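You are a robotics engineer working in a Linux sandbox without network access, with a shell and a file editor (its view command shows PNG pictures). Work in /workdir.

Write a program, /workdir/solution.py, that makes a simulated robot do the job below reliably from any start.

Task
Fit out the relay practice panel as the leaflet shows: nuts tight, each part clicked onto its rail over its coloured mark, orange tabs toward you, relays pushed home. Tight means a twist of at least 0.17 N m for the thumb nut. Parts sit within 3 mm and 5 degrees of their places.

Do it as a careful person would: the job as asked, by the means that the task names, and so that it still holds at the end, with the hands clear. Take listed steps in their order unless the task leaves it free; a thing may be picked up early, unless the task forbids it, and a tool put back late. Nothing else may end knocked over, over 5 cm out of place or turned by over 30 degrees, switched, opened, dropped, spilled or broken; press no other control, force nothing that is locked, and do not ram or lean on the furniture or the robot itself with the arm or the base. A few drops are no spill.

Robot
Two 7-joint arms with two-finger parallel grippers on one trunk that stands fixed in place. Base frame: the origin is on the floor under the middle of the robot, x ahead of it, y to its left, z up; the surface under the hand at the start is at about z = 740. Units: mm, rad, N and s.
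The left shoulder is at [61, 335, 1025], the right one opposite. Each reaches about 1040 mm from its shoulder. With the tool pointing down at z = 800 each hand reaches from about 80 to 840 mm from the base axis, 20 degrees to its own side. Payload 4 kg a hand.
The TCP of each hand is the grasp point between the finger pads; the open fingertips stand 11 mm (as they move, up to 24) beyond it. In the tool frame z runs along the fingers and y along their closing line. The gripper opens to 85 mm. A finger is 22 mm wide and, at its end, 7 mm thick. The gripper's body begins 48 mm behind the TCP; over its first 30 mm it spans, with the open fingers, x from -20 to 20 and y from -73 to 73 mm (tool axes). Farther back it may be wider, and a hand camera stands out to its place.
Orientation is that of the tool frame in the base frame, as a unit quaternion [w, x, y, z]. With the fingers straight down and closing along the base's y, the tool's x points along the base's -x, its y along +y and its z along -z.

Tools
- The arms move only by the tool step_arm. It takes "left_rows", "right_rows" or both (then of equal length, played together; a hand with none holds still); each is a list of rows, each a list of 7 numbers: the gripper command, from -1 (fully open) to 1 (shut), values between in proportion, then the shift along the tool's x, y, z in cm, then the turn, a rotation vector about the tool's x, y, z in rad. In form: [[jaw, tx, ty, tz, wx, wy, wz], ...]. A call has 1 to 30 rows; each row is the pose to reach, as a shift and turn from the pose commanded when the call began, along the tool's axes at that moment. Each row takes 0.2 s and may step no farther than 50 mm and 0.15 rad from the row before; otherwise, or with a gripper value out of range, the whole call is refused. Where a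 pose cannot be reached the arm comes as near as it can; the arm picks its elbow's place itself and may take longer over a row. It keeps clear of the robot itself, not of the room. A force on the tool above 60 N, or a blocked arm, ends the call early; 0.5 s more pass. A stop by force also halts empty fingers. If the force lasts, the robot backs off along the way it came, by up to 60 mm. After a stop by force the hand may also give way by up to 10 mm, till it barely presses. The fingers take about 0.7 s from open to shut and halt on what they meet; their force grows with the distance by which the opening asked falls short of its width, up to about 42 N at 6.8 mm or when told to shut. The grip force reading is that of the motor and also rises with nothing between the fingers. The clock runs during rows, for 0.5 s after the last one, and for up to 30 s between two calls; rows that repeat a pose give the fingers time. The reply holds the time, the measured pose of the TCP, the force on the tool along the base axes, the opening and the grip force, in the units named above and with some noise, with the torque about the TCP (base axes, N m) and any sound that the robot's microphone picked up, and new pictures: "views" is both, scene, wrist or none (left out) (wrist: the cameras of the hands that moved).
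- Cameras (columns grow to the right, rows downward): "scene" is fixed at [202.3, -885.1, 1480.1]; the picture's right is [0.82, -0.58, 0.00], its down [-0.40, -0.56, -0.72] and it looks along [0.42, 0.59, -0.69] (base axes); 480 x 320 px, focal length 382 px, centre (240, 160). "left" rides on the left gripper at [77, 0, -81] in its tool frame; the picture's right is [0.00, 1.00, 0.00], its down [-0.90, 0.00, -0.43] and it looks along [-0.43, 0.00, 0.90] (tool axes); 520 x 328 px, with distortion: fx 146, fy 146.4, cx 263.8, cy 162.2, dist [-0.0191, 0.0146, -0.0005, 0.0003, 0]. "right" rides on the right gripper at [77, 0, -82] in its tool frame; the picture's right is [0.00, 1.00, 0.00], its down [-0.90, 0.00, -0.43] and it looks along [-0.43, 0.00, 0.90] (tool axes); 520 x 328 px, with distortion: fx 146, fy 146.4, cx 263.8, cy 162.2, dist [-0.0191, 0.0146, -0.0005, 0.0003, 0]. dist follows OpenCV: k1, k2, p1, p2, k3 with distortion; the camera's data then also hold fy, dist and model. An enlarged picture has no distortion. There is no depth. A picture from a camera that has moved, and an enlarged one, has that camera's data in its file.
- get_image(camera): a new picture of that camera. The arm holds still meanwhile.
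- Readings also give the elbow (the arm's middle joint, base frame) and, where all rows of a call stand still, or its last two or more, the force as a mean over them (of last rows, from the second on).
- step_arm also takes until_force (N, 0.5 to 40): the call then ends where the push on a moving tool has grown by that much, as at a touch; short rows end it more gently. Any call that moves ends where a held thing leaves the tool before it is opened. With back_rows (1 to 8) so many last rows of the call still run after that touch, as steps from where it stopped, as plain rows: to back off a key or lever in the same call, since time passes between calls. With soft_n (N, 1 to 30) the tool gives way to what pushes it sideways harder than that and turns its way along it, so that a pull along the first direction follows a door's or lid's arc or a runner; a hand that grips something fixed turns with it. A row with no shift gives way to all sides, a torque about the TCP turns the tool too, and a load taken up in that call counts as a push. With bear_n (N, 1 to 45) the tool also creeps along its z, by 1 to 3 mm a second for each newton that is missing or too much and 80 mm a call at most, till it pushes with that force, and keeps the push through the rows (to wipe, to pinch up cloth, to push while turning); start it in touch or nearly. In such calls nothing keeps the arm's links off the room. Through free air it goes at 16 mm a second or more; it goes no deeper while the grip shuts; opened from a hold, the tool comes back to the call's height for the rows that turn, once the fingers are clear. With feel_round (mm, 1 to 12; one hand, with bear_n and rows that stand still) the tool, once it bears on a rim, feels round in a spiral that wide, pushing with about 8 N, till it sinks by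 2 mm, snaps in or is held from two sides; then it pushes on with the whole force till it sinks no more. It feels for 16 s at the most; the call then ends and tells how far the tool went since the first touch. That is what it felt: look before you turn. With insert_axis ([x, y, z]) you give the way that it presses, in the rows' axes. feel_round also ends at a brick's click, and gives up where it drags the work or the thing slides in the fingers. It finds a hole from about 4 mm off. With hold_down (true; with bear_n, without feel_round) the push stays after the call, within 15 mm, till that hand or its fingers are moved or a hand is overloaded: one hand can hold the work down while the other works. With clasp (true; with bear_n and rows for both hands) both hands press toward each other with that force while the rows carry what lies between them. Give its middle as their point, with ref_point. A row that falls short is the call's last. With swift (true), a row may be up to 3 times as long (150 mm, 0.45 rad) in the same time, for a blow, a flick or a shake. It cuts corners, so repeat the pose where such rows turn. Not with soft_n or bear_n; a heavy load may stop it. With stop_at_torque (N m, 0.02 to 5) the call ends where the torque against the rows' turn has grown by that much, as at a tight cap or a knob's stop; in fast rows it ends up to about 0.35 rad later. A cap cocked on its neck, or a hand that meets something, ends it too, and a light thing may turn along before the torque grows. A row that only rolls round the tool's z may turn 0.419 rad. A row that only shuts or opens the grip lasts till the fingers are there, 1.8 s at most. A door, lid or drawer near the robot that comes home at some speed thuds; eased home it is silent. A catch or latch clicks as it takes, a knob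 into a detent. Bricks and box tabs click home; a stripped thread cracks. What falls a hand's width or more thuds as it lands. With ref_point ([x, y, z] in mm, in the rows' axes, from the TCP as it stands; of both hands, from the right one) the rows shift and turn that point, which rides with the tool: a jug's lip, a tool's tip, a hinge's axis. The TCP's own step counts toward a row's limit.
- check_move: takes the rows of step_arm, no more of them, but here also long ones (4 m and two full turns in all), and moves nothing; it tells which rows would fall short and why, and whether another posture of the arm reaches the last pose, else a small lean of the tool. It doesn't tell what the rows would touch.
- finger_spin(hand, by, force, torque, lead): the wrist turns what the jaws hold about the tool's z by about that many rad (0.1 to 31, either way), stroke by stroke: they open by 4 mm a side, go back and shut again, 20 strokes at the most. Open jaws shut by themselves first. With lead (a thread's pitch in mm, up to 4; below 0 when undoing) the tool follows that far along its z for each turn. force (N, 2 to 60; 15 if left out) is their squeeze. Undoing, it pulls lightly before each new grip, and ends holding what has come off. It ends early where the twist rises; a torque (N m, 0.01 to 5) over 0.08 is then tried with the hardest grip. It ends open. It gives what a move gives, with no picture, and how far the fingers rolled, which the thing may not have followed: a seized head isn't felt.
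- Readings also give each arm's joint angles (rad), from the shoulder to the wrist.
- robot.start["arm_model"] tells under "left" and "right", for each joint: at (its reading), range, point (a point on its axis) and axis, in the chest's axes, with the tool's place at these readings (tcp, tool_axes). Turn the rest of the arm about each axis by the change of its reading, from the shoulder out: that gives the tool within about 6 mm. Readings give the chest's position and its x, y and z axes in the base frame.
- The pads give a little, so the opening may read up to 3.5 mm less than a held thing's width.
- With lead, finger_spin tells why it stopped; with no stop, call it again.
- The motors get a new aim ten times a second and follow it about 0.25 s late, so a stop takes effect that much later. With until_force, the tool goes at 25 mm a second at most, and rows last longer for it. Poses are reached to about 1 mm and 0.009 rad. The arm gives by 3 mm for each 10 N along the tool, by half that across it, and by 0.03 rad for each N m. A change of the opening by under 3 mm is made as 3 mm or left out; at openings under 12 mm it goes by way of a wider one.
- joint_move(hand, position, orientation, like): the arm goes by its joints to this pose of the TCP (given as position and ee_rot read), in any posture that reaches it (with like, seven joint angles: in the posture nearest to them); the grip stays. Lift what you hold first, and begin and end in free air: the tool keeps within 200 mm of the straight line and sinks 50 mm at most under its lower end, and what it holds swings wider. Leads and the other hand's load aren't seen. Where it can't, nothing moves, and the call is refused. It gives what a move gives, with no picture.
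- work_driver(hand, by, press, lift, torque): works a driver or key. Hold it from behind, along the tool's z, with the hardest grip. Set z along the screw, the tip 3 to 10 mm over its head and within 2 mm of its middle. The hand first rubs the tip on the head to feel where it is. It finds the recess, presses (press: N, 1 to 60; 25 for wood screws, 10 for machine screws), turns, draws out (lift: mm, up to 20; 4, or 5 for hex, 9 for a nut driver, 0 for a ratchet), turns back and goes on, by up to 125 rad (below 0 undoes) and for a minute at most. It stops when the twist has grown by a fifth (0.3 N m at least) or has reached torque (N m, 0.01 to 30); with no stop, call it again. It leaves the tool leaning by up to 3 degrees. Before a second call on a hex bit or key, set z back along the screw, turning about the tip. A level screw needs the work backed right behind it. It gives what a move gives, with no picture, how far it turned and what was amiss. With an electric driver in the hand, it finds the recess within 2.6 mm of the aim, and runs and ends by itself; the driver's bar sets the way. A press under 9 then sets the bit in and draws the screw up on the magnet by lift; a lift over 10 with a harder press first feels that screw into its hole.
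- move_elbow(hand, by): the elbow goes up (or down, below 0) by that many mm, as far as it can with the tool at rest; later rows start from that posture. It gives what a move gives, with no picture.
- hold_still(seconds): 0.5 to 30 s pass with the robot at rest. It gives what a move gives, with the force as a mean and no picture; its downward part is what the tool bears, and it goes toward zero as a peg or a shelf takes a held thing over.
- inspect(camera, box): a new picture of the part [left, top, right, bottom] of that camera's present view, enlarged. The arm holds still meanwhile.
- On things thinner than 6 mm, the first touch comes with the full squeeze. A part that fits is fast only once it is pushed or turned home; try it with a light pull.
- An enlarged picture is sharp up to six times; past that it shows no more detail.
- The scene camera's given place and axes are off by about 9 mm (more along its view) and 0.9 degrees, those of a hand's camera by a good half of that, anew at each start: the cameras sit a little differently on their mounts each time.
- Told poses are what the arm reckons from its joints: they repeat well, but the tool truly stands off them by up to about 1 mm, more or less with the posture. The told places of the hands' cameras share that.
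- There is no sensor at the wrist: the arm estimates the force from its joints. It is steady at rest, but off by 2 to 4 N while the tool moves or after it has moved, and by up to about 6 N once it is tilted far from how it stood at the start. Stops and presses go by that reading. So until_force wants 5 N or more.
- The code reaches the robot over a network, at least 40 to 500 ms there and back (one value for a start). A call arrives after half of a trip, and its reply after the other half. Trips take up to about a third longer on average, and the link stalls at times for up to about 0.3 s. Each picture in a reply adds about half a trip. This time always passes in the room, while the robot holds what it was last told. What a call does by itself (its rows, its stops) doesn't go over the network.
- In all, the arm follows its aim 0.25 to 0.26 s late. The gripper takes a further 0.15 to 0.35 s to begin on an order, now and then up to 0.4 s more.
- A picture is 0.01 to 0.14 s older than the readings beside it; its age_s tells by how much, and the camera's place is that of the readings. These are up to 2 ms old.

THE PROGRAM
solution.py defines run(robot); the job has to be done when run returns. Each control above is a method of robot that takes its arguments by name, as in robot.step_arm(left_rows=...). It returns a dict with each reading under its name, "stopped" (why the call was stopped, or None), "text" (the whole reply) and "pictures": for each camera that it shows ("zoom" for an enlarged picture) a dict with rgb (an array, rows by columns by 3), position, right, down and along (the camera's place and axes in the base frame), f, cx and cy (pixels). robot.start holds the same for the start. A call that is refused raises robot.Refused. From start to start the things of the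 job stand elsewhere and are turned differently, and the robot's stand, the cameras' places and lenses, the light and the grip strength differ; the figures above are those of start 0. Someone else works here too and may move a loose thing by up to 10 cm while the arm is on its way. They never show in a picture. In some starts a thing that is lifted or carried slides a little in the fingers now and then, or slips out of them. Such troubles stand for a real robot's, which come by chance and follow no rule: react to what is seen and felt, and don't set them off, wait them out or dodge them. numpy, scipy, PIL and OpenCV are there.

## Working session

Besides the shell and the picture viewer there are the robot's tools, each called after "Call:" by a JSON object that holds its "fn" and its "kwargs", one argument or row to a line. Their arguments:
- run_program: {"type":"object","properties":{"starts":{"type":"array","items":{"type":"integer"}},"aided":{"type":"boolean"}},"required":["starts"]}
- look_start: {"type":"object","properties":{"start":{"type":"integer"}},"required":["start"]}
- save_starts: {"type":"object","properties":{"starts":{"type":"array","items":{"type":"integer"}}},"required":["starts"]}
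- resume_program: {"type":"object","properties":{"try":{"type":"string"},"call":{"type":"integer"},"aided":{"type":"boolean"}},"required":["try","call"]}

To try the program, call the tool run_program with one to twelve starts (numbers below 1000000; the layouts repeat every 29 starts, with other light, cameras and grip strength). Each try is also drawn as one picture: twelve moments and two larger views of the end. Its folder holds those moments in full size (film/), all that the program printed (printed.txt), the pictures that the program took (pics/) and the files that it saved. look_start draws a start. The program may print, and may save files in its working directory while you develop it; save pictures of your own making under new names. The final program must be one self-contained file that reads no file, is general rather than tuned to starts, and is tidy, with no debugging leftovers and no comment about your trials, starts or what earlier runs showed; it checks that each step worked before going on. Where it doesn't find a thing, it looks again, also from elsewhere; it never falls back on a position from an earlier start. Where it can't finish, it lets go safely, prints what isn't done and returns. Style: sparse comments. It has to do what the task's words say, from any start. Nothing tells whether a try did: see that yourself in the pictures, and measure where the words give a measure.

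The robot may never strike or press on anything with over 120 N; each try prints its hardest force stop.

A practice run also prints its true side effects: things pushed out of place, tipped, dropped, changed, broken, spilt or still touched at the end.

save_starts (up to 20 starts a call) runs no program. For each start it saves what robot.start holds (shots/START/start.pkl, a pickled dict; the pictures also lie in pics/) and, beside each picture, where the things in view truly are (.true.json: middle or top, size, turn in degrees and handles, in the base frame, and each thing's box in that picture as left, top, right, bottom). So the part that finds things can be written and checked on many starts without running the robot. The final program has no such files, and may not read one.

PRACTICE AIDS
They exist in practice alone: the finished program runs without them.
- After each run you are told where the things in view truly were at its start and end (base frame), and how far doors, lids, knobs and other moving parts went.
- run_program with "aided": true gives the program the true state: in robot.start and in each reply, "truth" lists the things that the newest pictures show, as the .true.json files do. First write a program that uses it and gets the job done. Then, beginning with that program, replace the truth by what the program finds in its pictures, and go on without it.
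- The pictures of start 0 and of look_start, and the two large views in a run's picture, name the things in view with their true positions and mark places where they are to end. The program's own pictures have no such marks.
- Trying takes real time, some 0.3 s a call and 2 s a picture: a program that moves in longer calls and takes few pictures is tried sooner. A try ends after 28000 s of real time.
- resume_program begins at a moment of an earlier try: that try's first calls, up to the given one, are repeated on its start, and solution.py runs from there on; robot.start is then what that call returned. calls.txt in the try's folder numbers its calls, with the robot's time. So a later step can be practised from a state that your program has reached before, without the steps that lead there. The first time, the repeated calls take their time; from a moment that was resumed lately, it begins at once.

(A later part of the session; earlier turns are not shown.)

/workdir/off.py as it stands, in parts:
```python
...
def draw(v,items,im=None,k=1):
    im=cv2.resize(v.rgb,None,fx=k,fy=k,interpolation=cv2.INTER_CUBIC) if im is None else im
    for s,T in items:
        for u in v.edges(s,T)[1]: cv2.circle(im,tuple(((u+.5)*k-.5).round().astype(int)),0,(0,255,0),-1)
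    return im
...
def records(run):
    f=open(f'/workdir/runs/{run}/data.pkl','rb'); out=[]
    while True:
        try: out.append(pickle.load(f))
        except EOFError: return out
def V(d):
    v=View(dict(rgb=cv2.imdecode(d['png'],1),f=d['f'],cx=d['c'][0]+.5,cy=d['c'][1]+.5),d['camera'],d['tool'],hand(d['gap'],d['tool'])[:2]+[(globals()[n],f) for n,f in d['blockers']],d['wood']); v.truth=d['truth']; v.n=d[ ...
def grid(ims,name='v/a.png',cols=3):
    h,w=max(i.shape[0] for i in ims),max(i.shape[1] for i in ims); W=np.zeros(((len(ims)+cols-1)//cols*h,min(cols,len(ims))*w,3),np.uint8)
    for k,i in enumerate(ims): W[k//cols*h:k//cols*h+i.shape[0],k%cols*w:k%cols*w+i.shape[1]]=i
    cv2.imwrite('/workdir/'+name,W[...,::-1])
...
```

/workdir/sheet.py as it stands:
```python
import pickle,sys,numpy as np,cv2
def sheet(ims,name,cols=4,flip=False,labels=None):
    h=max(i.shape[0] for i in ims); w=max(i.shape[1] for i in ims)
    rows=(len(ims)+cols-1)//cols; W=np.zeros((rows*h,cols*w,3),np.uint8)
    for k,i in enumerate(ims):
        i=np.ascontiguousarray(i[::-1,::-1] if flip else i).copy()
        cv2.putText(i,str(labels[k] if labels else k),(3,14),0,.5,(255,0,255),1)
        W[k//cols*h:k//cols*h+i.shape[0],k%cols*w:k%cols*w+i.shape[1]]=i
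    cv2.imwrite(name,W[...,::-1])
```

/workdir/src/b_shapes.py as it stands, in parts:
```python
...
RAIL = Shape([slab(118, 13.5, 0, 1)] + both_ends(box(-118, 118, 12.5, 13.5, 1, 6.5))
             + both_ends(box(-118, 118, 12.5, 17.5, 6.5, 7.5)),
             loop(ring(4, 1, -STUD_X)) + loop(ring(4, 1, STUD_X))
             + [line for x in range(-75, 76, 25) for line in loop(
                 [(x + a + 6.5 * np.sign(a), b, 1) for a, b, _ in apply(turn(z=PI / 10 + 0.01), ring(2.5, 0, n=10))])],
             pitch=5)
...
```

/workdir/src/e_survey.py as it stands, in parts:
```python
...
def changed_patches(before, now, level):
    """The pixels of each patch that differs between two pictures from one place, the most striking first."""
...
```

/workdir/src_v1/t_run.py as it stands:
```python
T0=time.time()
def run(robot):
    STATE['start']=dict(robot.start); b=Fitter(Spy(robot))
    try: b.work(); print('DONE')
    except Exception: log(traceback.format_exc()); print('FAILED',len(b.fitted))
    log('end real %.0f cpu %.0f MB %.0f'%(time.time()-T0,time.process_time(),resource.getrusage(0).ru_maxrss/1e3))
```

```bash
cd /workdir; cat src/h_work.py
```

```text
# ---------------------------------------------------------------- handling parts

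HOVER = 95.0


class Handler(Planner):
    """Picks parts up, passes them from hand to hand and puts them down."""

    def __init__(self, robot):
        super().__init__(robot)
        self.last_place = np.array([500.0, 0, TABLE])
        self.chosen = []

    def persist(self, move, *arguments, tries=24):
        """Repeats a move until it tells that its aim is reached, recovering from mishaps on the way."""
        reason = "it did not work"
        for _ in range(tries):
            try:
                if self.plate_lost:
                    self.search_plate()
                if move(*arguments):
                    return
            except Trouble as trouble:
                reason = str(trouble)
                self.setbacks.update(self.chosen)
                self.recover()
        raise Trouble(reason)

    def recover(self):
        """Takes stock of the hands after a mishap and gets them clear."""
        for arm in self.arms:
            arm.rest()
            arm.aim = arm.tool
            if arm.load and arm.gap < 5:
                self.last_place, arm.load = arm.held[:3, 3], None
        for arm in sorted(self.arms, key=lambda arm: bool(arm.load)):
            other = self.other(arm)
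            with contextlib.suppress(Trouble):
                if not arm.load and not arm.asked:
                    arm.set_gap(arm.gap + 10)
                if room(arm.bodies(arm.tool), other.bodies(other.tool)) < 25:
                    arm.glide(arm.tool @ BACK_OFF)
                elif arm.tool[2, 3] < TABLE + 150:
                    arm.rise(TABLE + 160 - arm.tool[2, 3])

    def fetch(self, step):
        if self.missing():
            self.search(self.last_place)
        things = [thing for thing in self.loose if thing.kind is step.kind]
        if not things:
            raise Trouble(f"the {step.name} is not to be seen")
        strays = [thing for thing in things if clearance(*thing.body, self.panel()) < 3]
        way_on = self.ways(step, things[0].middle)
        options = [(self.best_pick(thing, way_on), thing) for thing in strays or things]
        if not any(hold for hold, _ in options):
            neighbours = [other for other in self.loose if clearance(*things[0].body, [other.body]) < 30]
            options = [(cheapest(self.picks(thing)), thing) for thing in neighbours]
        hold, thing = min(options, key=lambda option: option[0].cost if option[0] else np.inf, default=(None, None))
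        if not hold:
            raise Trouble(f"the {step.name} cannot be taken hold of")
        self.chosen = [(hold.arm, hold.grip)]
        self.pick(thing, hold)

    def pick(self, thing, hold):
        arm, grip = hold.arm, hold.grip
        self.last_place = thing.middle
        arm.asked = min(grip.width + 9 + min(hold.room, 11), OPEN)
        tool = hold.frame @ grip.tool
        up = unit(Z - tool[2, 1] * tool[:3, 1])
        hover = max((arm.eased(pose(40 * up + (0, aside, HOVER - 40)) @ tool) for aside in (0, -50, 50)),
                    key=lambda above: (arm.reaches(above), min(8, room(arm.bodies(above), self.fixtures))))
        self.travel(arm, hover)
        views = [arm.look(thing.middle, 105)]
        gone = [other for other in self.loose if is_gone(other, views)]
        if not gone:
            arm.glide(pose(40 * up) @ tool, 70)
            views.append(arm.look(thing.middle, thing.shape.radius + 8))
            gone = [thing] if is_gone(thing, views[1:]) else []
        if gone:
            self.loose = [other for other in self.loose if other not in gone]
            self.chosen = []
            raise Trouble("something has been moved")
        spread = ON_TABLE[:5] + (1e-4,) if thing.shape is NUT and abs(thing.frame[2, 2]) > 0.9 else ON_TABLE
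        thing.frame = fit(*thing.body, views, spread)[0] @ inv(thing.frame) @ hold.frame
        tool = thing.frame @ grip.tool
        self.loose.remove(thing)
        arm.approach(pose(8 * up) @ tool, tool)
        self.take(arm, thing, grip)
        if arm.feel(shift(z=9) @ arm.tool):
            self.let_go(arm)
            raise Trouble("the part is stuck")
        arm.glide(hover, 90)
        self.check_load(arm)

    def take(self, arm, thing, grip):
        """Shuts the fingers on a part, which squares it up between them."""
        arm.set_gap(0)
        if abs(arm.gap - grip.width) > 3.5:
            raise Trouble("the fingers did not shut on the part as they should")
        off = offset(thing.frame @ grip.tool, arm.tool) * (1, 0, 1, 0, 1, 0)
        arm.load, arm.grip = thing, dataclasses.replace(grip, tool=grip.tool @ nudge(off))
        thing.views = []

    def check_load(self, arm, helper=None):
        """Measures how a part lies in the fingers; tells whether that is as it was.

        A second hand near by looks too, and the part's pose is then the one that suits both."""
        thing = arm.load
        middle, radius = apply(arm.held, thing.shape.middle), thing.shape.radius + 8
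        views = [arm.look(middle, radius, hand(helper.gap, helper.tool) if helper else ())]
        if arm.gap < 5:
            raise Trouble("the part has slipped out")
        thing.frame, score = fit_in_hand(thing.shape, arm.held, views[0])
        # Unless the part has plainly slid, the earlier pictures of this grip have a say too.
        earlier = thing.views[-3:] if edge_score(thing.shape, arm.held, views) > 0.8 * score else []
        thing.views = [view.carried(arm.tool @ inv(view.tool)) for view in earlier] + views
        if earlier:
            thing.frame = max(thing.frame, arm.held, key=lambda frame: edge_score(thing.shape, frame, thing.views))
        if score < 0.3 or abs(arm.gap - arm.grip.width) > 4:
            thing.in_doubt = True
        if helper:
            views.append(helper.look(middle, radius, hand(arm.gap, arm.tool)))
        thing.orient(views)
        moved = apart(arm.held @ pose(thing.shape.middle), thing.frame @ pose(thing.shape.middle))
        arm.grip = dataclasses.replace(arm.grip, tool=inv(thing.frame) @ arm.tool)
        if helper:
            thing.frame = fit(*thing.body, views, (20, 20, 20, 1e-4, 1e-4, 1e-4))[0]
        return moved[0] < 3 and moved[1] < 0.06 and not thing.in_doubt

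    def hand_over(self, giver, hold):
        taker, thing = hold.arm, giver.load
        self.travel(giver, hold.frame @ giver.grip.tool)
        if not self.check_load(giver):
            return
        taker.asked = hold.grip.width + 14
        self.travel(taker, hold.frame @ hold.grip.tool @ BACK_OFF, alone=False)
        if not self.check_load(giver, taker):
            return
        tool = thing.frame @ hold.grip.tool
        taker.glide(tool @ shift(z=-35), 70)
        taker.approach(tool @ shift(z=-20), tool)
        self.take(taker, thing, hold.grip)
        giver.load = None
        giver.set_gap(giver.gap + 12)
        giver.glide(giver.aim @ BACK_OFF, 70)
        self.check_load(taker, giver)

    def set_aside(self, arm, way_on=None):
        """Puts a part down on the table, where it will be looked at afresh."""
        if not arm.load:
            return True
        hold = self.lay_down(arm, way_on)
        if not hold:
            raise Trouble("there is no room to put the part down")
        tool = hold.frame @ arm.grip.tool
        self.travel(arm, arm.eased(shift(z=HOVER) @ tool))
        arm.glide(shift(z=50) @ tool, 70)
        arm.feel(shift(z=-8) @ tool, 6)
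        self.last_place = apply(hold.frame, arm.load.shape.middle)
        self.let_go(arm)
        return True

    def let_go(self, arm):
        arm.load = None
        arm.set_gap(arm.gap + 9)
        arm.rise(HOVER)


# ---------------------------------------------------------------- doing the job

NUT_TORQUE = 0.3
THREAD = 5.8  # how far a nut runs down its stud
FACING = -PI / 2  # the plate's heading with the orange tabs toward the robot


class Fitter(Handler):
    """Works through the leaflet."""

    def fit_part(self, step):
        self.setbacks.clear()
        if step.kind.shape is NUT:
            self.draw_near()
        self.persist(lambda: self.record(PLATE, self.plate), tries=3)
        self.persist(self.advance, step)
        if step.kind.shape is NUT:
            self.persist(self.tighten, self.fitted[-1], [], tries=12)

    def advance(self, step):
        """Takes the next move toward fitting a part; tells whether it is on its seat."""
        arm = next((arm for arm in self.arms if arm.load), None)
        if not arm:
            self.fetch(step)
            return False
        way_on = self.ways(step, arm.tool[:3, 3]) if arm.load.kind is step.kind and not arm.load.in_doubt else None
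        hold = way_on and way_on(arm, arm.grip)
        self.chosen = [(hold.arm, hold.grip)] if hold else []
        if not hold or hold.cost >= SET_ASIDE:
            self.set_aside(arm, way_on)
        elif hold.arm is not arm:
            self.hand_over(arm, hold)
        else:
            return self.seat(arm, inv(self.plate) @ hold.frame)
        return False

    def seat(self, arm, seat):
        thing = arm.load
        clear = 21 if thing.shape in (RAIL, NUT) else 13
        # A terminal block comes down a little apart from its neighbour.
        aside = 4 if thing.shape is BLOCK else 0

        def tool(z, x=0.0):
            return self.plate @ shift(x, 0, z) @ seat @ arm.grip.tool

        def height():
            return (inv(self.plate @ seat) @ arm.held)[2, 3]

        self.travel(arm, arm.eased(tool(HOVER, aside)))
        if not (self.find_plate(arm) and self.check_load(arm)):
            return False
        arm.glide(tool(55, aside), 70)
        arm.approach(tool(clear + 8, aside))
        # What the camera tells worst is how far the part is from it, so further tries vary that.
        for farther in (0, 2.5, -2.5, 0):
            if not (self.find_plate(arm) and self.check_load(arm)):
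                arm.rise(HOVER - clear)
                return False
            measured = arm.grip
            arm.grip = dataclasses.replace(measured, tool=measured.tool @ pose(farther * unit(arm.mount[:3, 3])))
            arm.clicked = False
            arm.feel(tool(clear + 4))
            arm.feel(tool(clear))
            unloaded = arm.force
            arm.feel(tool(-8), 6)
            if thing.shape in (RAIL, NUT):
                done = height() < (2.5 if thing.shape is RAIL else THREAD + 4) and arm.gap > 5
            else:
                done = height() < 7 and self.push_home(arm, unloaded)
            if done or self.lies_ready(arm, seat):
                self.let_go(arm)
                return (done or self.press_on_top(arm, thing, seat)) and self.check_seat(arm, thing, seat)
            arm.grip = measured
            if arm.feel(tool(clear + 8)) and arm.gap > 5 and height() < 4:
                self.let_go(arm)
                return self.check_seat(arm, thing, seat)
        thing.refuse()
        raise Trouble("the part does not go home")

    def push_home(self, arm, unloaded):
        """Presses straight down, harder and harder, until the part snaps in or slides in the fingers."""
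        start = arm.tool[2, 3]
        for _ in range(14):
            load = arm.force - unloaded
            if arm.clicked or load[2] > 50 or start - arm.tool[2, 3] > 6:
                break
            deeper = shift(*0.15 * load[:2], -min(4, (54 - load[2]) / 3)) @ arm.aim
            if arm.play(arm.line(deeper, 12) + [deeper])["stopped"]:
                break
        arm.play(arm.line(arm.tool, 30))
        return arm.clicked

    def lies_ready(self, arm, seat):
        """Whether the fingers have slid down a part that stands square on its seat."""
        if arm.load.shape in (RAIL, NUT) or (inv(self.plate @ seat) @ arm.held)[2, 3] > 0:
            return False
        self.check_load(arm)
        self.find_plate(arm)
        off = offset(self.plate @ seat, arm.held)
        return (abs(off) < (1.5, 1.5, 6, 0.05, 0.05, 0.05)).all()

    def press_on_top(self, arm, thing, seat):
        """Pushes a part home with the shut fingers, clear of the breaker's lever."""
        spot = (0, 7, 67.8) if thing.shape is BREAKER else (0, 0, thing.shape.corners[:, 2].max())
        axes = (self.plate @ seat @ arm.grip.tool)[:3, :3]
        tip = -11 * np.clip(10 * axes[2, 0], -1, 1) * X + finger_reach(0) * Z
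        self.last_place = apply(self.plate @ seat, spot)
        tool = pose(self.last_place - axes @ tip, axes)
        arm.set_gap(0)
        arm.glide(shift(z=22) @ tool, 70)
        arm.approach(shift(z=12) @ tool)
        unloaded = arm.force
        arm.feel(shift(z=-6) @ tool, 6)
        clicked = self.push_home(arm, unloaded)
        arm.rise(HOVER)
        return clicked

    def measure(self, arm, thing, spread, heights=(0,)):
        """How far a fitted part stands from its seat, and how well the picture bears that out."""
        self.find_plate(arm)
        seat = self.plate @ thing.frame
        view = arm.look(apply(seat, thing.shape.middle), thing.shape.radius + 8, self.panel(thing)[5:])
        frame, score = best_of(fit(thing.shape, seat @ shift(z=z), [view], spread) for z in heights)
        return offset(seat, frame), score

    def check_seat(self, arm, thing, seat):
        thing.frame = seat
        self.fitted.append(thing)
        with contextlib.suppress(Trouble):
            off, score = self.measure(arm, thing, ON_TABLE, [THREAD if thing.shape is NUT else 0])
            if not arm.clicked and (score < 0.2 or np.linalg.norm(off[:2]) > 3):
                self.fitted.pop()
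                self.last_place = (self.plate @ seat)[:3, 3]
        return thing in self.fitted

    def tighten(self, nut, rounds):
        """Grips a nut anew and spins it. It is tight when it is down and resists the full twist twice running."""
        seat, obstacles = self.plate @ nut.frame, self.obstacles(nut)
        arms = sorted(self.arms, key=lambda arm: apart(arm.tool, seat)[0])
        holds = (self.hold(arm, grip, seat, obstacles, 0.06) for arm in arms
                 for grip in sorted(nut.kind.grips, key=lambda grip: apart(seat @ grip.tool, arm.tool)[1]))
        hold = next(filter(None, holds), None)
        if not hold:
            raise Trouble("the nut is out of reach")
        arm = hold.arm
        arm.asked = hold.grip.width + 10
        self.travel(arm, shift(z=55) @ seat @ hold.grip.tool)
        off, _ = self.measure(arm, nut, (0.01, 0.01, 20, 1e-4, 1e-4, 1e-4), (0, 3, 6))
        height = np.clip(off[2], 0, THREAD)
        tool = self.plate @ nut.frame @ shift(z=height) @ hold.grip.tool
        arm.glide(shift(z=22) @ tool, 70)
        arm.approach(shift(z=10) @ tool, tool)
        reply = arm.call("finger_spin", hand=arm.name, by=31, lead=1.0, torque=NUT_TORQUE)
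        arm.aim = arm.tool
        arm.set_gap(hold.grip.width + 10)
        arm.rise(HOVER)
        rounds.append("rose to the torque" in str(reply["stopped"]))
        return height < 1.5 and rounds[-2:] == [True, True]

    def slide_plate(self, end_cost):
        """Slides and turns the plate over the table by one of its rails; tells whether it is as well as it can be."""
        path = self.slide_path(end_cost)
        left = apart(self.plate, path[-1])
        if left[0] < 5 and left[1] < 0.05:
            return True
        arm, handle, tools = self.stroke(path)
        arm.asked = 46
        self.travel(arm, arm.eased(shift(z=HOVER) @ self.plate @ handle))
        if not self.find_plate(arm):
            return False
        arm.glide(shift(z=55) @ self.plate @ handle, 70)
        arm.approach(shift(z=25) @ self.plate @ handle, self.plate @ handle)
        arm.set_gap(0)
        try:
            if abs(arm.gap - 35) < 3.5:
                arm.move(tools)
        finally:
            self.plate = arm.tool @ inv(handle)
        self.let_go(arm)
        self.find_plate(arm)
        return False

    def draw_near(self):
        """Draws the plate in if a stud is beyond the reach of both hands."""
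        def overreach(places, angle):
            studs = places[..., None, :] + np.array(STUDS) @ rotation(angle * Z)[:2, :2].T
            reach = np.minimum(*(np.linalg.norm(studs - arm.chain.shoulder[:2], axis=-1) for arm in self.arms))
            return np.maximum(reach.max(-1) - 685, 0)

        self.persist(lambda: overreach(self.plate[:2, 3], heading(self.plate)) < 18
                     or self.slide_plate(lambda places, angle: 3 * overreach(places, angle)), tries=8)

    def turn_to_face(self):
        def askew(angle):
            return abs(wrap(angle - FACING))

        self.persist(lambda: askew(heading(self.plate)) < 0.06
                     or self.slide_plate(lambda places, angle: np.full(places.shape[:2], 2e4 * askew(angle))), tries=10)
        if askew(heading(self.plate)) > 0.15:
            raise Trouble("there is no room to turn the plate")

    def clear_hands(self):
        self.plate_lost = False
        for arm in self.arms:
            with contextlib.suppress(Trouble):
                self.persist(self.set_aside, arm, tries=3)
        for arm in self.arms:
            with contextlib.suppress(Trouble):
                self.park(arm)


def run(robot):
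    fitter = Fitter(robot)
    jobs = [("find the parts", functools.partial(fitter.persist, fitter.survey, tries=3))]
    jobs += [(f"fit the {step.name}", functools.partial(fitter.fit_part, step)) for step in STEPS]
    jobs += [("turn the orange tabs toward the robot", fitter.turn_to_face)]
    try:
        while jobs:
            jobs[0][1]()
            jobs.pop(0)
    except Trouble as trouble:
        print(f"Stopped: {trouble}. Not done:", "; ".join(name for name, _ in jobs))
    else:
        print("The panel is fitted out.")
    fitter.clear_hands()
```

```bash
cd /workdir; cat src/t_log.py src/t_drop.py src/t_run.py; cat off.py tr.sh lg.sh mk.sh i8.py ed.py dry.py
```

```text
import pickle,time,builtins,traceback,resource
np.set_printoptions(precision=1,suppress=True,linewidth=200)
cv2.setNumThreads(1)
DEG=np.array([1,1,1,57.3,57.3,57.3])
NAME={k:n for n,k in KINDS.items()}; NAME[CHANNEL_KIND]='channel'
LOG=open('log.txt','w',buffering=1); STATE=dict(clock=0,calls=0,truth=None,pic=0)
def log(*a): builtins.print('%4d %5.0f'%(STATE['calls'],STATE['clock']),*[('%.2f'%x if isinstance(x,(float,np.floating)) else x) for x in a],file=LOG)
SHAPES={id(v):n for n,v in list(globals().items()) if isinstance(v,Shape)}
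def dump(v): return dict(png=cv2.imencode('.png',v.rgb)[1],f=v.f,c=v.centre,camera=v.camera,tool=v.tool,wood=v.wood,gap=v.gap,truth=v.truth,n=v.n,blockers=[(SHAPES[id(s)],f) for s,f in v.blockers[2:] if id(s) in SHAPES])
def save(tag,**d): pickle.dump((tag,d),open('data.pkl','ab'))
class Spy:
    def __init__(s,r): s.r=r; s.start=r.start; s.Refused=r.Refused
    def __getattr__(s,n):
        def f(**k):
            STATE['calls']+=1
            r=getattr(s.r,n)(**k); STATE['clock']=r.get('clock',STATE['clock']); STATE['reply']=r
            if n=='inspect': STATE['truth']=r.get('truth')
            extra=[l for l in r['text'].split('\n') if 'heard' in l or 'out of reach' in l]
            if r['stopped'] and 'as much as was asked' not in r['stopped'] or extra: log('     >',n,r['stopped'],extra)
            return r
        return f
def spy(owner,name):
    def deco(g):
        f=owner[name] if isinstance(owner,dict) else getattr(owner,name)
        h=lambda *a,**k: g(f,*a,**k)
        owner.__setitem__(name,h) if isinstance(owner,dict) else setattr(owner,name,h)
    return deco
@spy(Arm,'look')
def _(f,a,*r,**k):
    v=f(a,*r,**k); v.gap=a.gap; v.truth=STATE['truth']; v.n=STATE['calls']; return v
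@spy(Trouble,'__init__')
def _(f,s,*a): log('TROUBLE',*a,'@',' '.join(x.name for x in traceback.extract_stack()[:-2] if x.name not in('_','<lambda>'))[-70:]); f(s,*a)
@spy(globals(),'solve_mount')
def _(f,s): r=f(s); log('mount',r[0][:3,3],r[1][:3,3],np.degrees(heading(r[1])),r[2]); return r
@spy(globals(),'identify')
def _(f,kinds,place,views,*a,**k):
    t=time.process_time(); th=f(kinds,place,views,*a,**k)
    log('identify',np.array(place[:2]),len(kinds),'->',*([NAME[th.kind],th.likeness,th.middle,th.votes] if th else [None]),'%.1fs'%(time.process_time()-t))
    if len(views)==2: save('identify',place=place,views=[dump(v) for v in views],name=th and NAME[th.kind],frame=th and th.frame)
    return th
@spy(Bench,'take_stock')
def _(f,b,views,*a):
    save('stock',views=[dump(v) for v in views]); f(b,views,*a); log('stock: missing',[NAME[k] for k in b.missing()])
@spy(Bench,'sweep')
def _(f,b,*a):
    r=f(b,*a); save('sweep',views=[dump(v) for v in sum(r.values(),[])]); return r
@spy(globals(),'search_plate')
def _(f,s,v,*a):
    r=f(s,v,*a); save('search_plate',views=[dump(v)]); log('search_plate',r[0][:3,3],np.degrees(heading(r[0])),r[1]); return r
def gs(g): return 'y%s z%s w%.0f'%(g.tool[:3,1].round().astype(int),g.tool[:3,2],g.width)
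def snap(b): save('bench',plate=b.plate,top=b.top,fixtures=[(SHAPES[id(s)],f) for s,f in b.fixtures],loose=[(NAME[t.kind],t.frame,t.votes,t.likeness) for t in b.loose],fitted=[(NAME[t.kind],t.frame) for t in b.fitted],arms=[(a.mount_error,a.wood) for a in b.arms],start=STATE.pop('start',None),calls=STATE['calls'])
@spy(Fitter,'fit_part')
def _(f,b,st): log('=====',st.name,'real %.0f cpu %.0f'%(time.time()-T0,time.process_time())); snap(b); return f(b,st)
@spy(Fitter,'turn_to_face')
def _(f,b): log('===== turn'); snap(b); return f(b)
@spy(Fitter,'pick')
def _(f,b,t,h): log('pick',NAME[t.kind],t.middle,h.arm.name,gs(h.grip),'cost',h.cost,'room',h.room); return f(b,t,h)
@spy(Fitter,'take')
def _(f,b,a,t,g):
    e=offset(t.frame@g.tool,a.tool)*DEG
    try: return f(b,a,t,g)
    finally: log('  take',e,'gap',a.gap,'F',a.force)
@spy(Fitter,'hand_over')
def _(f,b,a,h): log('hand_over',h.frame[:3,3],gs(h.grip),h.cost); return f(b,a,h)
@spy(Fitter,'set_aside')
def _(f,b,a,*w): a.load and log('set_aside'); return f(b,a,*w)
@spy(Fitter,'seat')
def _(f,b,a,s):
    log('seat',a.name,gs(a.grip)); STATE['seat']=(b,s)
    try: return f(b,a,s)
    finally: STATE['seat']=None
@spy(Fitter,'press_on_top')
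def _(f,*a): log('PRESS ON TOP'); return f(*a)
@spy(Fitter,'check_load')
def _(f,*a):
    x=f(*a)
    if not x: log('  SHIFTED',a[1].load.in_doubt)
    return x
def where(a):
    b,s=STATE['seat']; p=inv(b.plate)@a.held; return np.r_[(p-s)[:3,3],rotvec(p[:3,:3]@s[:3,:3].T)]*DEG
@spy(Arm,'feel')
def _(f,a,*r,**k):
    x=f(a,*r,**k)
    if STATE.get('seat') and a.load and (x or where(a)[2]<8): log('  touch' if x else '  no touch',where(a),'F',a.force)
    elif x: log('  touch',offset(r[0],a.tool)*DEG,a.force)
    return x
@spy(Fitter,'push_home')
def _(f,b,a,*u):
    STATE['trace']=tr=[]; x=f(b,a,*u); STATE['trace']=None; log('  push',x,' '.join('%.1f:%.0f'%(w[2],F[2]) for w,F in tr),'side',tr[-2][1][:2] if len(tr)>1 else '',where(a)); return x
@spy(Arm,'call')
def _(f,a,c,**k):
    r=f(a,c,**k)
    if STATE.get('trace') is not None: STATE['trace'].append((where(a),a.force))
    if c=='finger_spin': log('  spin',r.get('fingers rolled'),r.get('strokes'),a.gap,a.force,r.get(a.name+'_torque'))
    return r
@spy(globals(),'fit_in_hand')
def _(f,s,g,v):
    x,sc=f(s,g,v); log('  held',np.r_[v.tool[:3,:3].T@(apply(x,s.middle)-apply(g,s.middle)),v.tool[:3,:3].T@rotvec(x[:3,:3]@g[:3,:3].T)]*DEG,sc); save('held',shape=SHAPES[id(s)],guess=g,frame=x,views=[dump(v)]); return x,sc
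@spy(Thing,'orient')
def _(f,t,vs):
    was=t.votes.any(); x=f(t,vs)
    if x and was: log('  GUISE CHANGED',t.votes)
    return x
@spy(globals(),'track_plate')
def _(f,s,v,g):
    x=f(s,v,g)
    if x is None or apart(g,x)[0]>2: log('  plate',None if x is None else offset(g,x)*DEG); save('plate',guess=g,frame=x,views=[dump(v)])
    return x
@spy(Fitter,'measure')
def _(f,b,a,t,*r):
    e,sc=f(b,a,t,*r); log('  SEATED',e*DEG,sc); return e,sc
@spy(Planner,'stroke')
def _(f,b,p): x=f(b,p); log('stroke',x[0].name,x[1][:2,3],len(x[2]),len(p),p[-1][:2,3],np.degrees(heading(p[-1]))); return x
@spy(globals(),'find_tumbled')
def _(f,kind,place,views,known,*a):
    t=time.process_time(); th=f(kind,place,views,known,*a)
    log('tumbled',NAME[kind],np.array(place),'->',*([th.likeness,th.middle,th.frame[2,:3],th.votes] if th else [None]),'%.1fs'%(time.process_time()-t))
    save('tumbled',place=place,views=[dump(v) for v in views],name=NAME[kind],frame=th and th.frame,known=[(SHAPES[id(s)],x) for s,x in known])
    return th
@spy(globals(),'changed_patches')
def _(f,a,b,z):
    r=f(a,b,z); log('changes',[len(p) for p in r]); save('changes',views=[dump(a),dump(b)],level=z); return r


DROP=dict(n=0,searches=0); rng=np.random.default_rng(int(time.time()*1000)%100000)
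@spy(Fitter,'tighten')
def _(f,b,nut,r): nut.frame=nut.frame@shift(z=THREAD); return True
class GiveUp(Exception): pass
@spy(Fitter,'search')
def _(f,b,p):
    DROP['searches']+=1
    if DROP['searches']>4: raise GiveUp()
    f(b,p)
    if b.missing(): DROP['searches']+=2
@spy(Fitter,'seat')
def _(f,b,a,s):
    if DROP['n']:
        DROP['n']-=1
        b.travel(a,a.eased(shift(*rng.uniform(-45,45,2),HOVER)@b.plate@s@a.grip.tool))
        b.last_place=a.held[:3,3]; log('DROP',NAME[a.load.kind],b.last_place)
        a.set_gap(a.gap+20); a.load=None; a.rest(1); return False
    return f(b,a,s)
@spy(Fitter,'fit_part')
def _(f,b,st):
    DROP.update(n=int(rng.random()<(.5 if st.kind.shape in(RAIL,NUT) else .8)),searches=0)
    try: return f(b,st)
    except (GiveUp,Trouble) as e:
        log('GIVE UP',st.name,e); b.recover(); b.clear_hands()
        if st.kind.shape is RAIL: raise Trouble('rail')
        if not b.missing()[st.kind]: b.loose.remove(min((t for t in b.loose if t.kind is st.kind),key=lambda t:apart(t.frame,b.plate)[0]))
        DROP.setdefault('lost',collections.Counter()).update(b.missing())
@spy(Fitter,'missing')
def _(f,b): return f(b)-DROP.get('lost',collections.Counter())
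final_run=run; T0=time.time()
def run(robot):
    STATE['start']=dict(robot.start)
    try: final_run(Spy(robot))
    except Exception: log(traceback.format_exc()); print('CRASHED')
    log('end real %.0f cpu %.0f MB %.0f'%(time.time()-T0,time.process_time(),resource.getrusage(0).ru_maxrss/1e3))
import pickle,time,glob,sys
exec(''.join(open(f).read() for f in sorted(glob.glob('/workdir/src/[a-h]_*.py'))))
from sheet import sheet
np.set_printoptions(precision=2,suppress=True,linewidth=200)
def load(d): return View(d['picture'],d['camera'],d['tool'],hand(d.get('gap',85),d['tool'])[:2])
def draw(v,items,im=None,k=1):
    im=cv2.resize(v.rgb,None,fx=k,fy=k,interpolation=cv2.INTER_CUBIC) if im is None else im
    for s,T in items:
        for u in v.edges(s,T)[1]: cv2.circle(im,tuple(((u+.5)*k-.5).round().astype(int)),0,(0,255,0),-1)
    return im
import json
def pic(run,n,E,name='left',s=0,gap=85):
    f=glob.glob(f'/workdir/runs/{run}/pics/{n:03d}_zoom.json')[0]; p=json.load(open(f)); p['rgb']=cv2.imread(f[:-4]+'png')[...,::-1].copy()
    st=pickle.load(open(f'/workdir/shots/{s}/start.pkl','rb'))
    class R: start=st
    a=Arm(R,name); told=told_pose(p); tool=told@inv(a.mount)
    return View(p,told@E,tool,hand(gap,tool)[:2])
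def ortho(v,T,o,a,b,ha,hb,k=6,grid=5):
    A=np.arange(-ha*k,ha*k+1)/k; B=np.arange(hb*k,-hb*k-1,-1)/k
    im=sample(v.rgb,v.project(apply(T,np.array(o,float)+A[None,:,None]*np.array(a)+B[:,None,None]*np.array(b)))).copy()
    for i in np.nonzero(A%grid==0)[0]:
        for j in np.nonzero(B%grid==0)[0]: cv2.circle(im,(int(i),int(j)),1,(255,0,255) if A[i]==0 or B[j]==0 else (0,255,0),-1)
    return im
def survey(s):
    cal=pickle.load(open(f'runs/cal{s}.pkl','rb')); D=pickle.load(open(f'runs/008_start{s}/data.pkl','rb')); vs=[]
    for n,d in D['survey']:
        v=load(d); v.camera=v.camera@cal[n]; v.arm=n; vs.append(v)
    return vs,cal['left_plate'],D['truth']
def prep(vs):
    for n in ('left','right'):
        my=[v for v in vs if v.arm==n]; w=wood_tint(my[1::3])
        for v in my: v.wood=w
NAME={k:n for n,k in KINDS.items()}
def records(run):
    f=open(f'/workdir/runs/{run}/data.pkl','rb'); out=[]
    while True:
        try: out.append(pickle.load(f))
        except EOFError: return out
def V(d):
    v=View(dict(rgb=cv2.imdecode(d['png'],1),f=d['f'],cx=d['c'][0]+.5,cy=d['c'][1]+.5),d['camera'],d['tool'],hand(d['gap'],d['tool'])[:2]+[(globals()[n],f) for n,f in d['blockers']],d['wood']); v.truth=d['truth']; v.n=d['n']; v.gap=d['gap']; return v
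def grid(ims,name='v/a.png',cols=3):
    h,w=max(i.shape[0] for i in ims),max(i.shape[1] for i in ims); W=np.zeros(((len(ims)+cols-1)//cols*h,min(cols,len(ims))*w,3),np.uint8)
    for k,i in enumerate(ims): W[k//cols*h:k//cols*h+i.shape[0],k%cols*w:k%cols*w+i.shape[1]]=i
    cv2.imwrite('/workdir/'+name,W[...,::-1])
def bench(run):
    d=[d for t,d in records(run) if t=='bench'][0]
    class R: start=d['start']
    b=(globals().get('Fitter') or globals().get('Planner') or Bench)(R); b.plate=d['plate']; b.top=d['top']; b.fixtures=[(globals()[n],f) for n,f in d['fixtures']]; b.loose=[]
    for n,f,v,l in d['loose']: t=Thing(KINDS[n],f,l); t.votes=v; b.loose.append(t)
    for a,(e,w) in zip(b.arms,d['arms']): a.mount_error=e; a.wood=w; a.tool=a.aim=a.home; a.joints=a.chain.solve(a.home)
    b.truth=d['start'].get('truth'); return b
cv2.setNumThreads(1)
#!/bin/bash
for d in "$@"; do echo "== $d $(tail -1 $d/log.txt)"; awk '/=====/{part=$4" "$5} /TROUBLE|push False|SHIFTED|GUISE|PRESS ON TOP|set_aside|stock: missing \[.+\]|Traceback/{print part": "$0}' $d/log.txt | sed 's/ real//; s/@.*persist/@/; s/  */ /g' | cut -c1-${W:-170} | head -${N:-14}; done
#!/bin/bash
awk -v a=$2 -v b=$3 '$1>=a && $1<=b' runs/$1/log.txt | sed 's/@.*persist/@/; s/  */ /g; s/\[ /[/g; s/ \]/]/g' | cut -c1-${W:-190}
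#!/bin/bash
cd /workdir; cat src/[a-h]_*.py "$@" > solution.py; python3 -m py_compile solution.py
from off import *
for t,d in records('022_start13'):
    if t=='identify' and d['name'] in('amber relay','blue base','red block','thumb nut','circuit breaker'):
        vs=[V(x) for x in d['views']]; k=KINDS[d['name']]; m=apply(d['frame'],k.shape.middle); t0=time.time()
        th=find_tumbled(k,m+(5,5,6),vs,[(STUD,shift())]); print(d['name'],th and (th.likeness,th.middle-m,th.frame[2,:3]),time.time()-t0, locate_patch(np.argwhere(vs[0].outline(k.shape,d['frame']))[:,::-1],vs[0],vs[1:])-m,len(changed_patches(vs[0],vs[0],TABLE)))
def sub(p,a,b):
    p='/workdir/src/'+p+'.py'; s=open(p).read(); assert s.count(a)==1,(p,a,s.count(a)); open(p,'w').write(s.replace(a,b))
def cut(p,a,b,new):
    p='/workdir/src/'+p+'.py'; s=open(p).read(); i=s.index(a); j=s.index(b,i) if b else len(s); open(p,'w').write(s[:i]+new+s[j:])
exec(open('off.py').read())
import os,traceback
short=lambda k:''.join(w[:2] for w in NAME[k].split())
OUT=[]; S=dict(rows=0)
def call(a,c,**k):
    r=dict(stopped=None,text='snap'); a.clicked=True
    if c=='step_arm':
        last=a.aim
        for row in k[a.name+'_rows']:
            p=a.aim@nudge(np.array(row[1:])*(10,10,10,1,1,1)); d=apart(last,p); last=p; S['rows']+=1
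            if d[0]>50 or d[1]>.15: OUT.append('STEP!')
        a.tool=p
        if k.get('until_force')==6: a.tool=shift(z=9)@p; r['stopped']='touch'
        j=a.chain.solve(a.tool); a.joints=a.joints if j is None else j
        a.gap=a.asked or S['w']
    if c=='finger_spin': r['stopped']='rose to the torque'
    return r
Arm.call=call; Arm.look=lambda *a,**k:None; Arm.swing=lambda a,t:None
fit=lambda s,g,*a,**k:(g,.7); fit_in_hand=lambda s,g,v:(g,.7); track_plate=lambda s,v,g:g; is_gone=lambda *a:False; Thing.orient=lambda *a:False
t_=Fitter.take
def take(b,a,t,g): S['w']=g.width; t_(b,a,t,g)
Fitter.take=take
p_=Fitter.pick
def pick(b,t,h): OUT.append('%s:%s%.0f'%(short(t.kind),h.arm.name[0],h.cost)); p_(b,t,h)
Fitter.pick=pick
s_=Fitter.stroke
def stroke(b,path):
    S['w']=35; x=s_(b,path); obs=b.fixtures+[t.body for t in b.loose]; OUT.append('[slide %d/%d room %.0f]'%(len(x[2]),len(path),min(clearance(PLATE,p,obs) for p in path))); return x
Fitter.stroke=stroke
l_=Fitter.lay_down
def lay(b,a,w):
    h=l_(b,a,w); OUT.append('ASIDE')
    if h: S['aside']=Thing(a.load.kind,h.frame)
    return h
Fitter.lay_down=lay
def search(b,p):
    if 'aside' in S: b.loose.append(S.pop('aside'))
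Fitter.search=search
Arm.look=lambda a,*r,**k:type('V',(),dict(tool=a.tool,carried=lambda s,x:s))(); edge_score=lambda *a:.7
m_=Arm.move
def move(a,rows):
    if a.load:
        d=min(r[0,3] for r in rows)-S['front']
        if d<30 and d<min(a.aim[0,3],rows[-1][0,3])-S['front']-8: OUT.append('{edge %.0f}'%d)
    return m_(a,rows)
Arm.move=move
def ti(s,*a): OUT.append('<%s %s>'%(a[0],[x.name for x in traceback.extract_stack()[-4:-1]])); Exception.__init__(s,*a)
Trouble.__init__=ti
for r in sys.argv[1:]:
    b=bench(os.path.basename(r)); OUT.clear(); t0=time.time(); S['rows']=0; S['front']=MAP[b.top][:,0].min()
    try:
        for st in STEPS:
            if any(t.kind is st.kind for t in b.loose): b.fit_part(st)
            else: b.fitted.append(Thing(st.kind,st.seat))
        b.turn_to_face(); b.clear_hands()
    except Trouble: OUT.append('FAILED')
    print(r[9:],'%.0fs %d rows'%(time.time()-t0,S['rows']),' '.join(k for k,_ in itertools.groupby(OUT))[:600],flush=True)
```

```bash
cd /workdir; ls -la runs/023_start*/ | head -90; wc runs/023_start6/log.txt; W=170 N=90 ./tr.sh runs/023_start6
```

```text
runs/023_start10/:
total 37028
drwxr-xr-x  2 agent agent     4096 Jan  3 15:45 .
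drwxr-xr-x 66 agent agent     4096 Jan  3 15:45 ..
-rw-r--r--  1 agent agent     5116 Jan  1  1970 calls.txt
-rw-r--r--  1 agent agent 35970207 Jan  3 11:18 data.pkl
-rw-r--r--  1 agent agent  1804189 Jan  1  1970 film.png
-rw-r--r--  1 agent agent     4647 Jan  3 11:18 log.txt
-rw-r--r--  1 agent agent      458 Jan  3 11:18 printed.txt
-rw-r--r--  1 agent agent   109194 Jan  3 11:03 solution.py

runs/023_start11/:
total 1828
drwxr-xr-x  2 agent agent    4096 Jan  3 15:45 .
drwxr-xr-x 66 agent agent    4096 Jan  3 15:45 ..
-rw-r--r--  1 agent agent    8783 Jan  1  1970 calls.txt
-rw-r--r--  1 agent agent 1726885 Jan  1  1970 film.png
-rw-r--r--  1 agent agent    6557 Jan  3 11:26 log.txt
-rw-r--r--  1 agent agent     458 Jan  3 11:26 printed.txt
-rw-r--r--  1 agent agent  109194 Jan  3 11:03 solution.py

runs/023_start15/:
total 33268
drwxr-xr-x  2 agent agent     4096 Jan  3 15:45 .
drwxr-xr-x 66 agent agent     4096 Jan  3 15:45 ..
-rw-r--r--  1 agent agent     5235 Jan  1  1970 calls.txt
-rw-r--r--  1 agent agent 32298279 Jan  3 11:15 data.pkl
-rw-r--r--  1 agent agent  1626097 Jan  1  1970 film.png
-rw-r--r--  1 agent agent     6849 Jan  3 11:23 log.txt
-rw-r--r--  1 agent agent      444 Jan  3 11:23 printed.txt
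-rw-r--r--  1 agent agent   109194 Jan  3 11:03 solution.py

runs/023_start20/:
total 41376
drwxr-xr-x  2 agent agent     4096 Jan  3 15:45 .
drwxr-xr-x 66 agent agent     4096 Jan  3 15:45 ..
-rw-r--r--  1 agent agent     5910 Jan  1  1970 calls.txt
-rw-r--r--  1 agent agent 40608262 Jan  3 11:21 data.pkl
-rw-r--r--  1 agent agent  1617285 Jan  1  1970 film.png
-rw-r--r--  1 agent agent     5039 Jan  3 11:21 log.txt
-rw-r--r--  1 agent agent      458 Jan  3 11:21 printed.txt
-rw-r--r--  1 agent agent   109194 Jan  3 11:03 solution.py

runs/023_start3/:
total 1796
drwxr-xr-x  2 agent agent    4096 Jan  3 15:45 .
drwxr-xr-x 66 agent agent    4096 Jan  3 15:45 ..
-rw-r--r--  1 agent agent    8235 Jan  1  1970 calls.txt
-rw-r--r--  1 agent agent 1695458 Jan  1  1970 film.png
-rw-r--r--  1 agent agent    7843 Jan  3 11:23 log.txt
-rw-r--r--  1 agent agent     458 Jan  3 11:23 printed.txt
-rw-r--r--  1 agent agent  109194 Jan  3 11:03 solution.py

runs/023_start5/:
total 32096
drwxr-xr-x  2 agent agent     4096 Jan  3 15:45 .
drwxr-xr-x 66 agent agent     4096 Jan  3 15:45 ..
-rw-r--r--  1 agent agent     5619 Jan  1  1970 calls.txt
-rw-r--r--  1 agent agent 31070444 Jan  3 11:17 data.pkl
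-rw-r--r--  1 agent agent  1651440 Jan  1  1970 film.png
-rw-r--r--  1 agent agent     6769 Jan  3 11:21 log.txt
-rw-r--r--  1 agent agent      444 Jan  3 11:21 printed.txt
-rw-r--r--  1 agent agent   109194 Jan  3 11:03 solution.py

runs/023_start6/:
total 1876
drwxr-xr-x  2 agent agent    4096 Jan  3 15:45 .
drwxr-xr-x 66 agent agent    4096 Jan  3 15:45 ..
-rw-r--r--  1 agent agent   57226 Jan  1  1970 calls.txt
-rw-r--r--  1 agent agent 1683239 Jan  1  1970 film.png
-rw-r--r--  1 agent agent   53458 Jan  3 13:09 log.txt
-rw-r--r--  1 agent agent      25 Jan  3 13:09 printed.txt
-rw-r--r--  1 agent agent  109194 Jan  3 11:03 solution.py

runs/023_start8/:
total 1612
drwxr-xr-x  2 agent agent    4096 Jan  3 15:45 .
drwxr-xr-x 66 agent agent    4096 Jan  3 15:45 ..
-rw-r--r--  1 agent agent    6586 Jan  1  1970 calls.txt
-rw-r--r--  1 agent agent 1507357 Jan  1  1970 film.png
-rw-r--r--  1 agent agent    5046 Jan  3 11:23 log.txt
-rw-r--r--  1 agent agent     458 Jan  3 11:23 printed.txt
-rw-r--r--  1 agent agent  109194 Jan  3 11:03 solution.py
  798 10308 53458 runs/023_start6/log.txt
== runs/023_start6 2594  5796 end real 7528 cpu 2379 MB 267
rail: 203 350 stock: missing ['rail']
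rail: 212 392 TROUBLE something has been moved @ advance fetch pick
rail: 224 415 stock: missing ['rail']
rail: 238 468 TROUBLE the fingers did not shut on the part as they should @ advance fetch pick take
rail: 259 525 stock: missing ['rail']
rail: 273 578 TROUBLE the fingers did not shut on the part as they should @ advance fetch pick take
rail: 306 639 SHIFTED False
thumb nut: 383 774 stock: missing ['thumb nut']
thumb nut: 460 902 stock: missing ['thumb nut']
thumb nut: 464 921 stock: missing ['thumb nut']
thumb nut: 499 993 stock: missing ['thumb nut']
thumb nut: 572 1119 stock: missing ['thumb nut']
thumb nut: 581 1166 stock: missing ['thumb nut']
thumb nut: 596 1205 SHIFTED False
thumb nut: 650 1307 stock: missing ['thumb nut']
thumb nut: 675 1370 TROUBLE the fingers did not shut on the part as they should @ advance fetch pick take
thumb nut: 684 1386 stock: missing ['thumb nut']
thumb nut: 765 1511 stock: missing ['thumb nut']
thumb nut: 769 1532 stock: missing ['thumb nut']
thumb nut: 769 1532 TROUBLE the thumb nut is not to be seen @ advance fetch
circuit breaker: 809 1664 TROUBLE something has been moved @ advance fetch pick
circuit breaker: 832 1725 GUISE CHANGED [-12.2 -13.3]
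circuit breaker: 832 1725 SHIFTED True
circuit breaker: 832 1725 set_aside
circuit breaker: 856 1786 TROUBLE the left arm stopped: stopped in row 10 (left hand): the held thing left the tool; the commanded pose is now the measured one @ advance 
earth bar: 968 2026 SHIFTED False
red block: 993 2067 TROUBLE something has been moved @ advance fetch pick
grey block: 1163 2371 stock: missing ['grey block']
grey block: 1183 2450 TROUBLE something has been moved @ advance fetch pick
grey block: 1195 2470 stock: missing ['grey block']
grey block: 1279 2683 stock: missing ['grey block']
grey block: 1283 2708 stock: missing ['grey block']
grey block: 1283 2708 TROUBLE the grey block is not to be seen @ advance fetch
blue block: 1299 2752 TROUBLE the right arm stopped: stopped in row 5 (right hand): the held thing left the tool; the commanded pose is now the measured one @ advance fet
blue block: 1351 2843 stock: missing ['blue block']
blue block: 1364 2905 TROUBLE the right hand met something @ advance fetch pick approach
blue block: 1376 2925 stock: missing ['blue block']
narrow black: 1455 3107 stock: missing ['narrow black base']
wide black: 1591 3437 stock: missing ['wide black base']
wide black: 1673 3688 stock: missing ['wide black base']
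wide black: 1677 3722 stock: missing ['wide black base']
wide black: 1677 3722 TROUBLE the wide black base is not to be seen @ advance fetch
wide black: 1689 3770 stock: missing ['wide black base']
wide black: 1765 3989 stock: missing ['wide black base']
wide black: 1769 4022 stock: missing ['wide black base']
wide black: 1769 4022 TROUBLE the wide black base is not to be seen @ advance fetch
grey base: 1798 4100 stock: missing ['grey base']
grey base: 1820 4185 TROUBLE the right hand met something @ advance seat approach
grey base: 1826 4191 SHIFTED False
grey base: 1831 4200 TROUBLE the right hand met something @ advance seat approach
grey base: 1839 4210 TROUBLE the right hand met something @ advance seat approach
grey base: 1847 4221 TROUBLE the right hand met something @ advance seat approach
grey base: 1855 4234 TROUBLE the right hand met something @ advance seat approach
grey base: 1863 4245 TROUBLE the right hand met something @ advance seat approach
grey base: 1871 4256 TROUBLE the right hand met something @ advance seat approach
grey base: 1879 4266 TROUBLE the right hand met something @ advance seat approach
grey base: 1887 4276 TROUBLE the right hand met something @ advance seat approach
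grey base: 1895 4287 TROUBLE the right hand met something @ advance seat approach
grey base: 1903 4299 TROUBLE the right hand met something @ advance seat approach
grey base: 1911 4311 TROUBLE the right hand met something @ advance seat approach
grey base: 1919 4322 TROUBLE the right hand met something @ advance seat approach
grey base: 1927 4333 TROUBLE the right hand met something @ advance seat approach
grey base: 1935 4344 TROUBLE the right hand met something @ advance seat approach
grey base: 1943 4355 TROUBLE the right hand met something @ advance seat approach
grey base: 1951 4365 TROUBLE the right hand met something @ advance seat approach
grey base: 1959 4376 TROUBLE the right hand met something @ advance seat approach
grey base: 1967 4387 TROUBLE the right hand met something @ advance seat approach
grey base: 1975 4398 TROUBLE the right hand met something @ advance seat approach
grey base: 1978 4402 TROUBLE the right hand met something @
grey base: 1980 4404 set_aside
clear relay: 2043 4511 push False 5.0:6 5.0:10 5.0:16 5.0:21 5.0:26 5.0:31 4.8:36 4.7:41 4.5:47 4.5:49 4.4:50 4.4:-0 side [-3.1 2.1] [ 0.2 0.4 4.4 1.1 -1.1 -0.1]
clear relay: 2095 4588 SHIFTED False
amber relay: 2194 4783 TROUBLE the right hand met something @ advance seat approach
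amber relay: 2200 4788 SHIFTED False
amber relay: 2229 4819 TROUBLE the part does not go home @ advance seat
amber relay: 2235 4824 GUISE CHANGED [ 41.8 11.8 -62.8 -59.8]
amber relay: 2235 4824 SHIFTED False
amber relay: 2264 4859 TROUBLE the part does not go home @ advance seat
amber relay: 2267 4862 set_aside
amber relay: 2286 4917 TROUBLE something has been moved @ advance fetch pick
amber relay: 2300 4958 TROUBLE something has been moved @ advance fetch pick
amber relay: 2314 4997 TROUBLE something has been moved @ advance fetch pick
amber relay: 2328 5035 TROUBLE something has been moved @ advance fetch pick
timer: 2380 5150 stock: missing ['timer']
timer: 2468 5367 stock: missing ['timer']
timer: 2478 5428 stock: missing ['timer']
timer: 2478 5428 TROUBLE the timer is not to be seen @ advance fetch
timer: 2494 5497 stock: missing ['timer']
timer: 2578 5701 stock: missing ['timer']
timer: 2588 5761 stock: missing ['timer']
```

```bash
cd /workdir; export OMP_NUM_THREADS=1; cat > j1.py <<'E'
from off import *
ims=[]
for r in (5,10,15,20):
    R=records('023_start%d'%r)
    print(r,[(t,d['views'][0]['n']) for t,d in R if t in('tumbled','changes')])
    d=[d for t,d in R if t=='changes'][0]; a,b=[V(x) for x in d['views']]
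    im=b.rgb.copy()
    for k,p in enumerate(changed_patches(a,b,d['level'])): im[p[::3,1],p[::3,0]]=[(255,0,0),(0,255,0),(0,0,255),(255,255,0)][k%4]
    ims.append(im)
    d=[d for t,d in R if t=='tumbled'][0]; vs=[V(x) for x in d['views']]
    ims+= [draw(v,[(RAIL,d['frame'])] if d['frame'] is not None else []) for v in vs]
grid(ims)
E
python3 j1.py
```

```text
5 [('changes', 182), ('tumbled', 208), ('changes', 182), ('tumbled', 229)]
10 [('changes', 154), ('tumbled', 178), ('changes', 154), ('tumbled', 213), ('tumbled', 217), ('changes', 152), ('tumbled', 224), ('changes', 154), ('tumbled', 246)]
15 [('tumbled', 144), ('tumbled', 144), ('changes', 154), ('tumbled', 178)]
20 [('changes', 154), ('tumbled', 188), ('changes', 154), ('tumbled', 217), ('changes', 154), ('tumbled', 243), ('changes', 154), ('tumbled', 272)]
```

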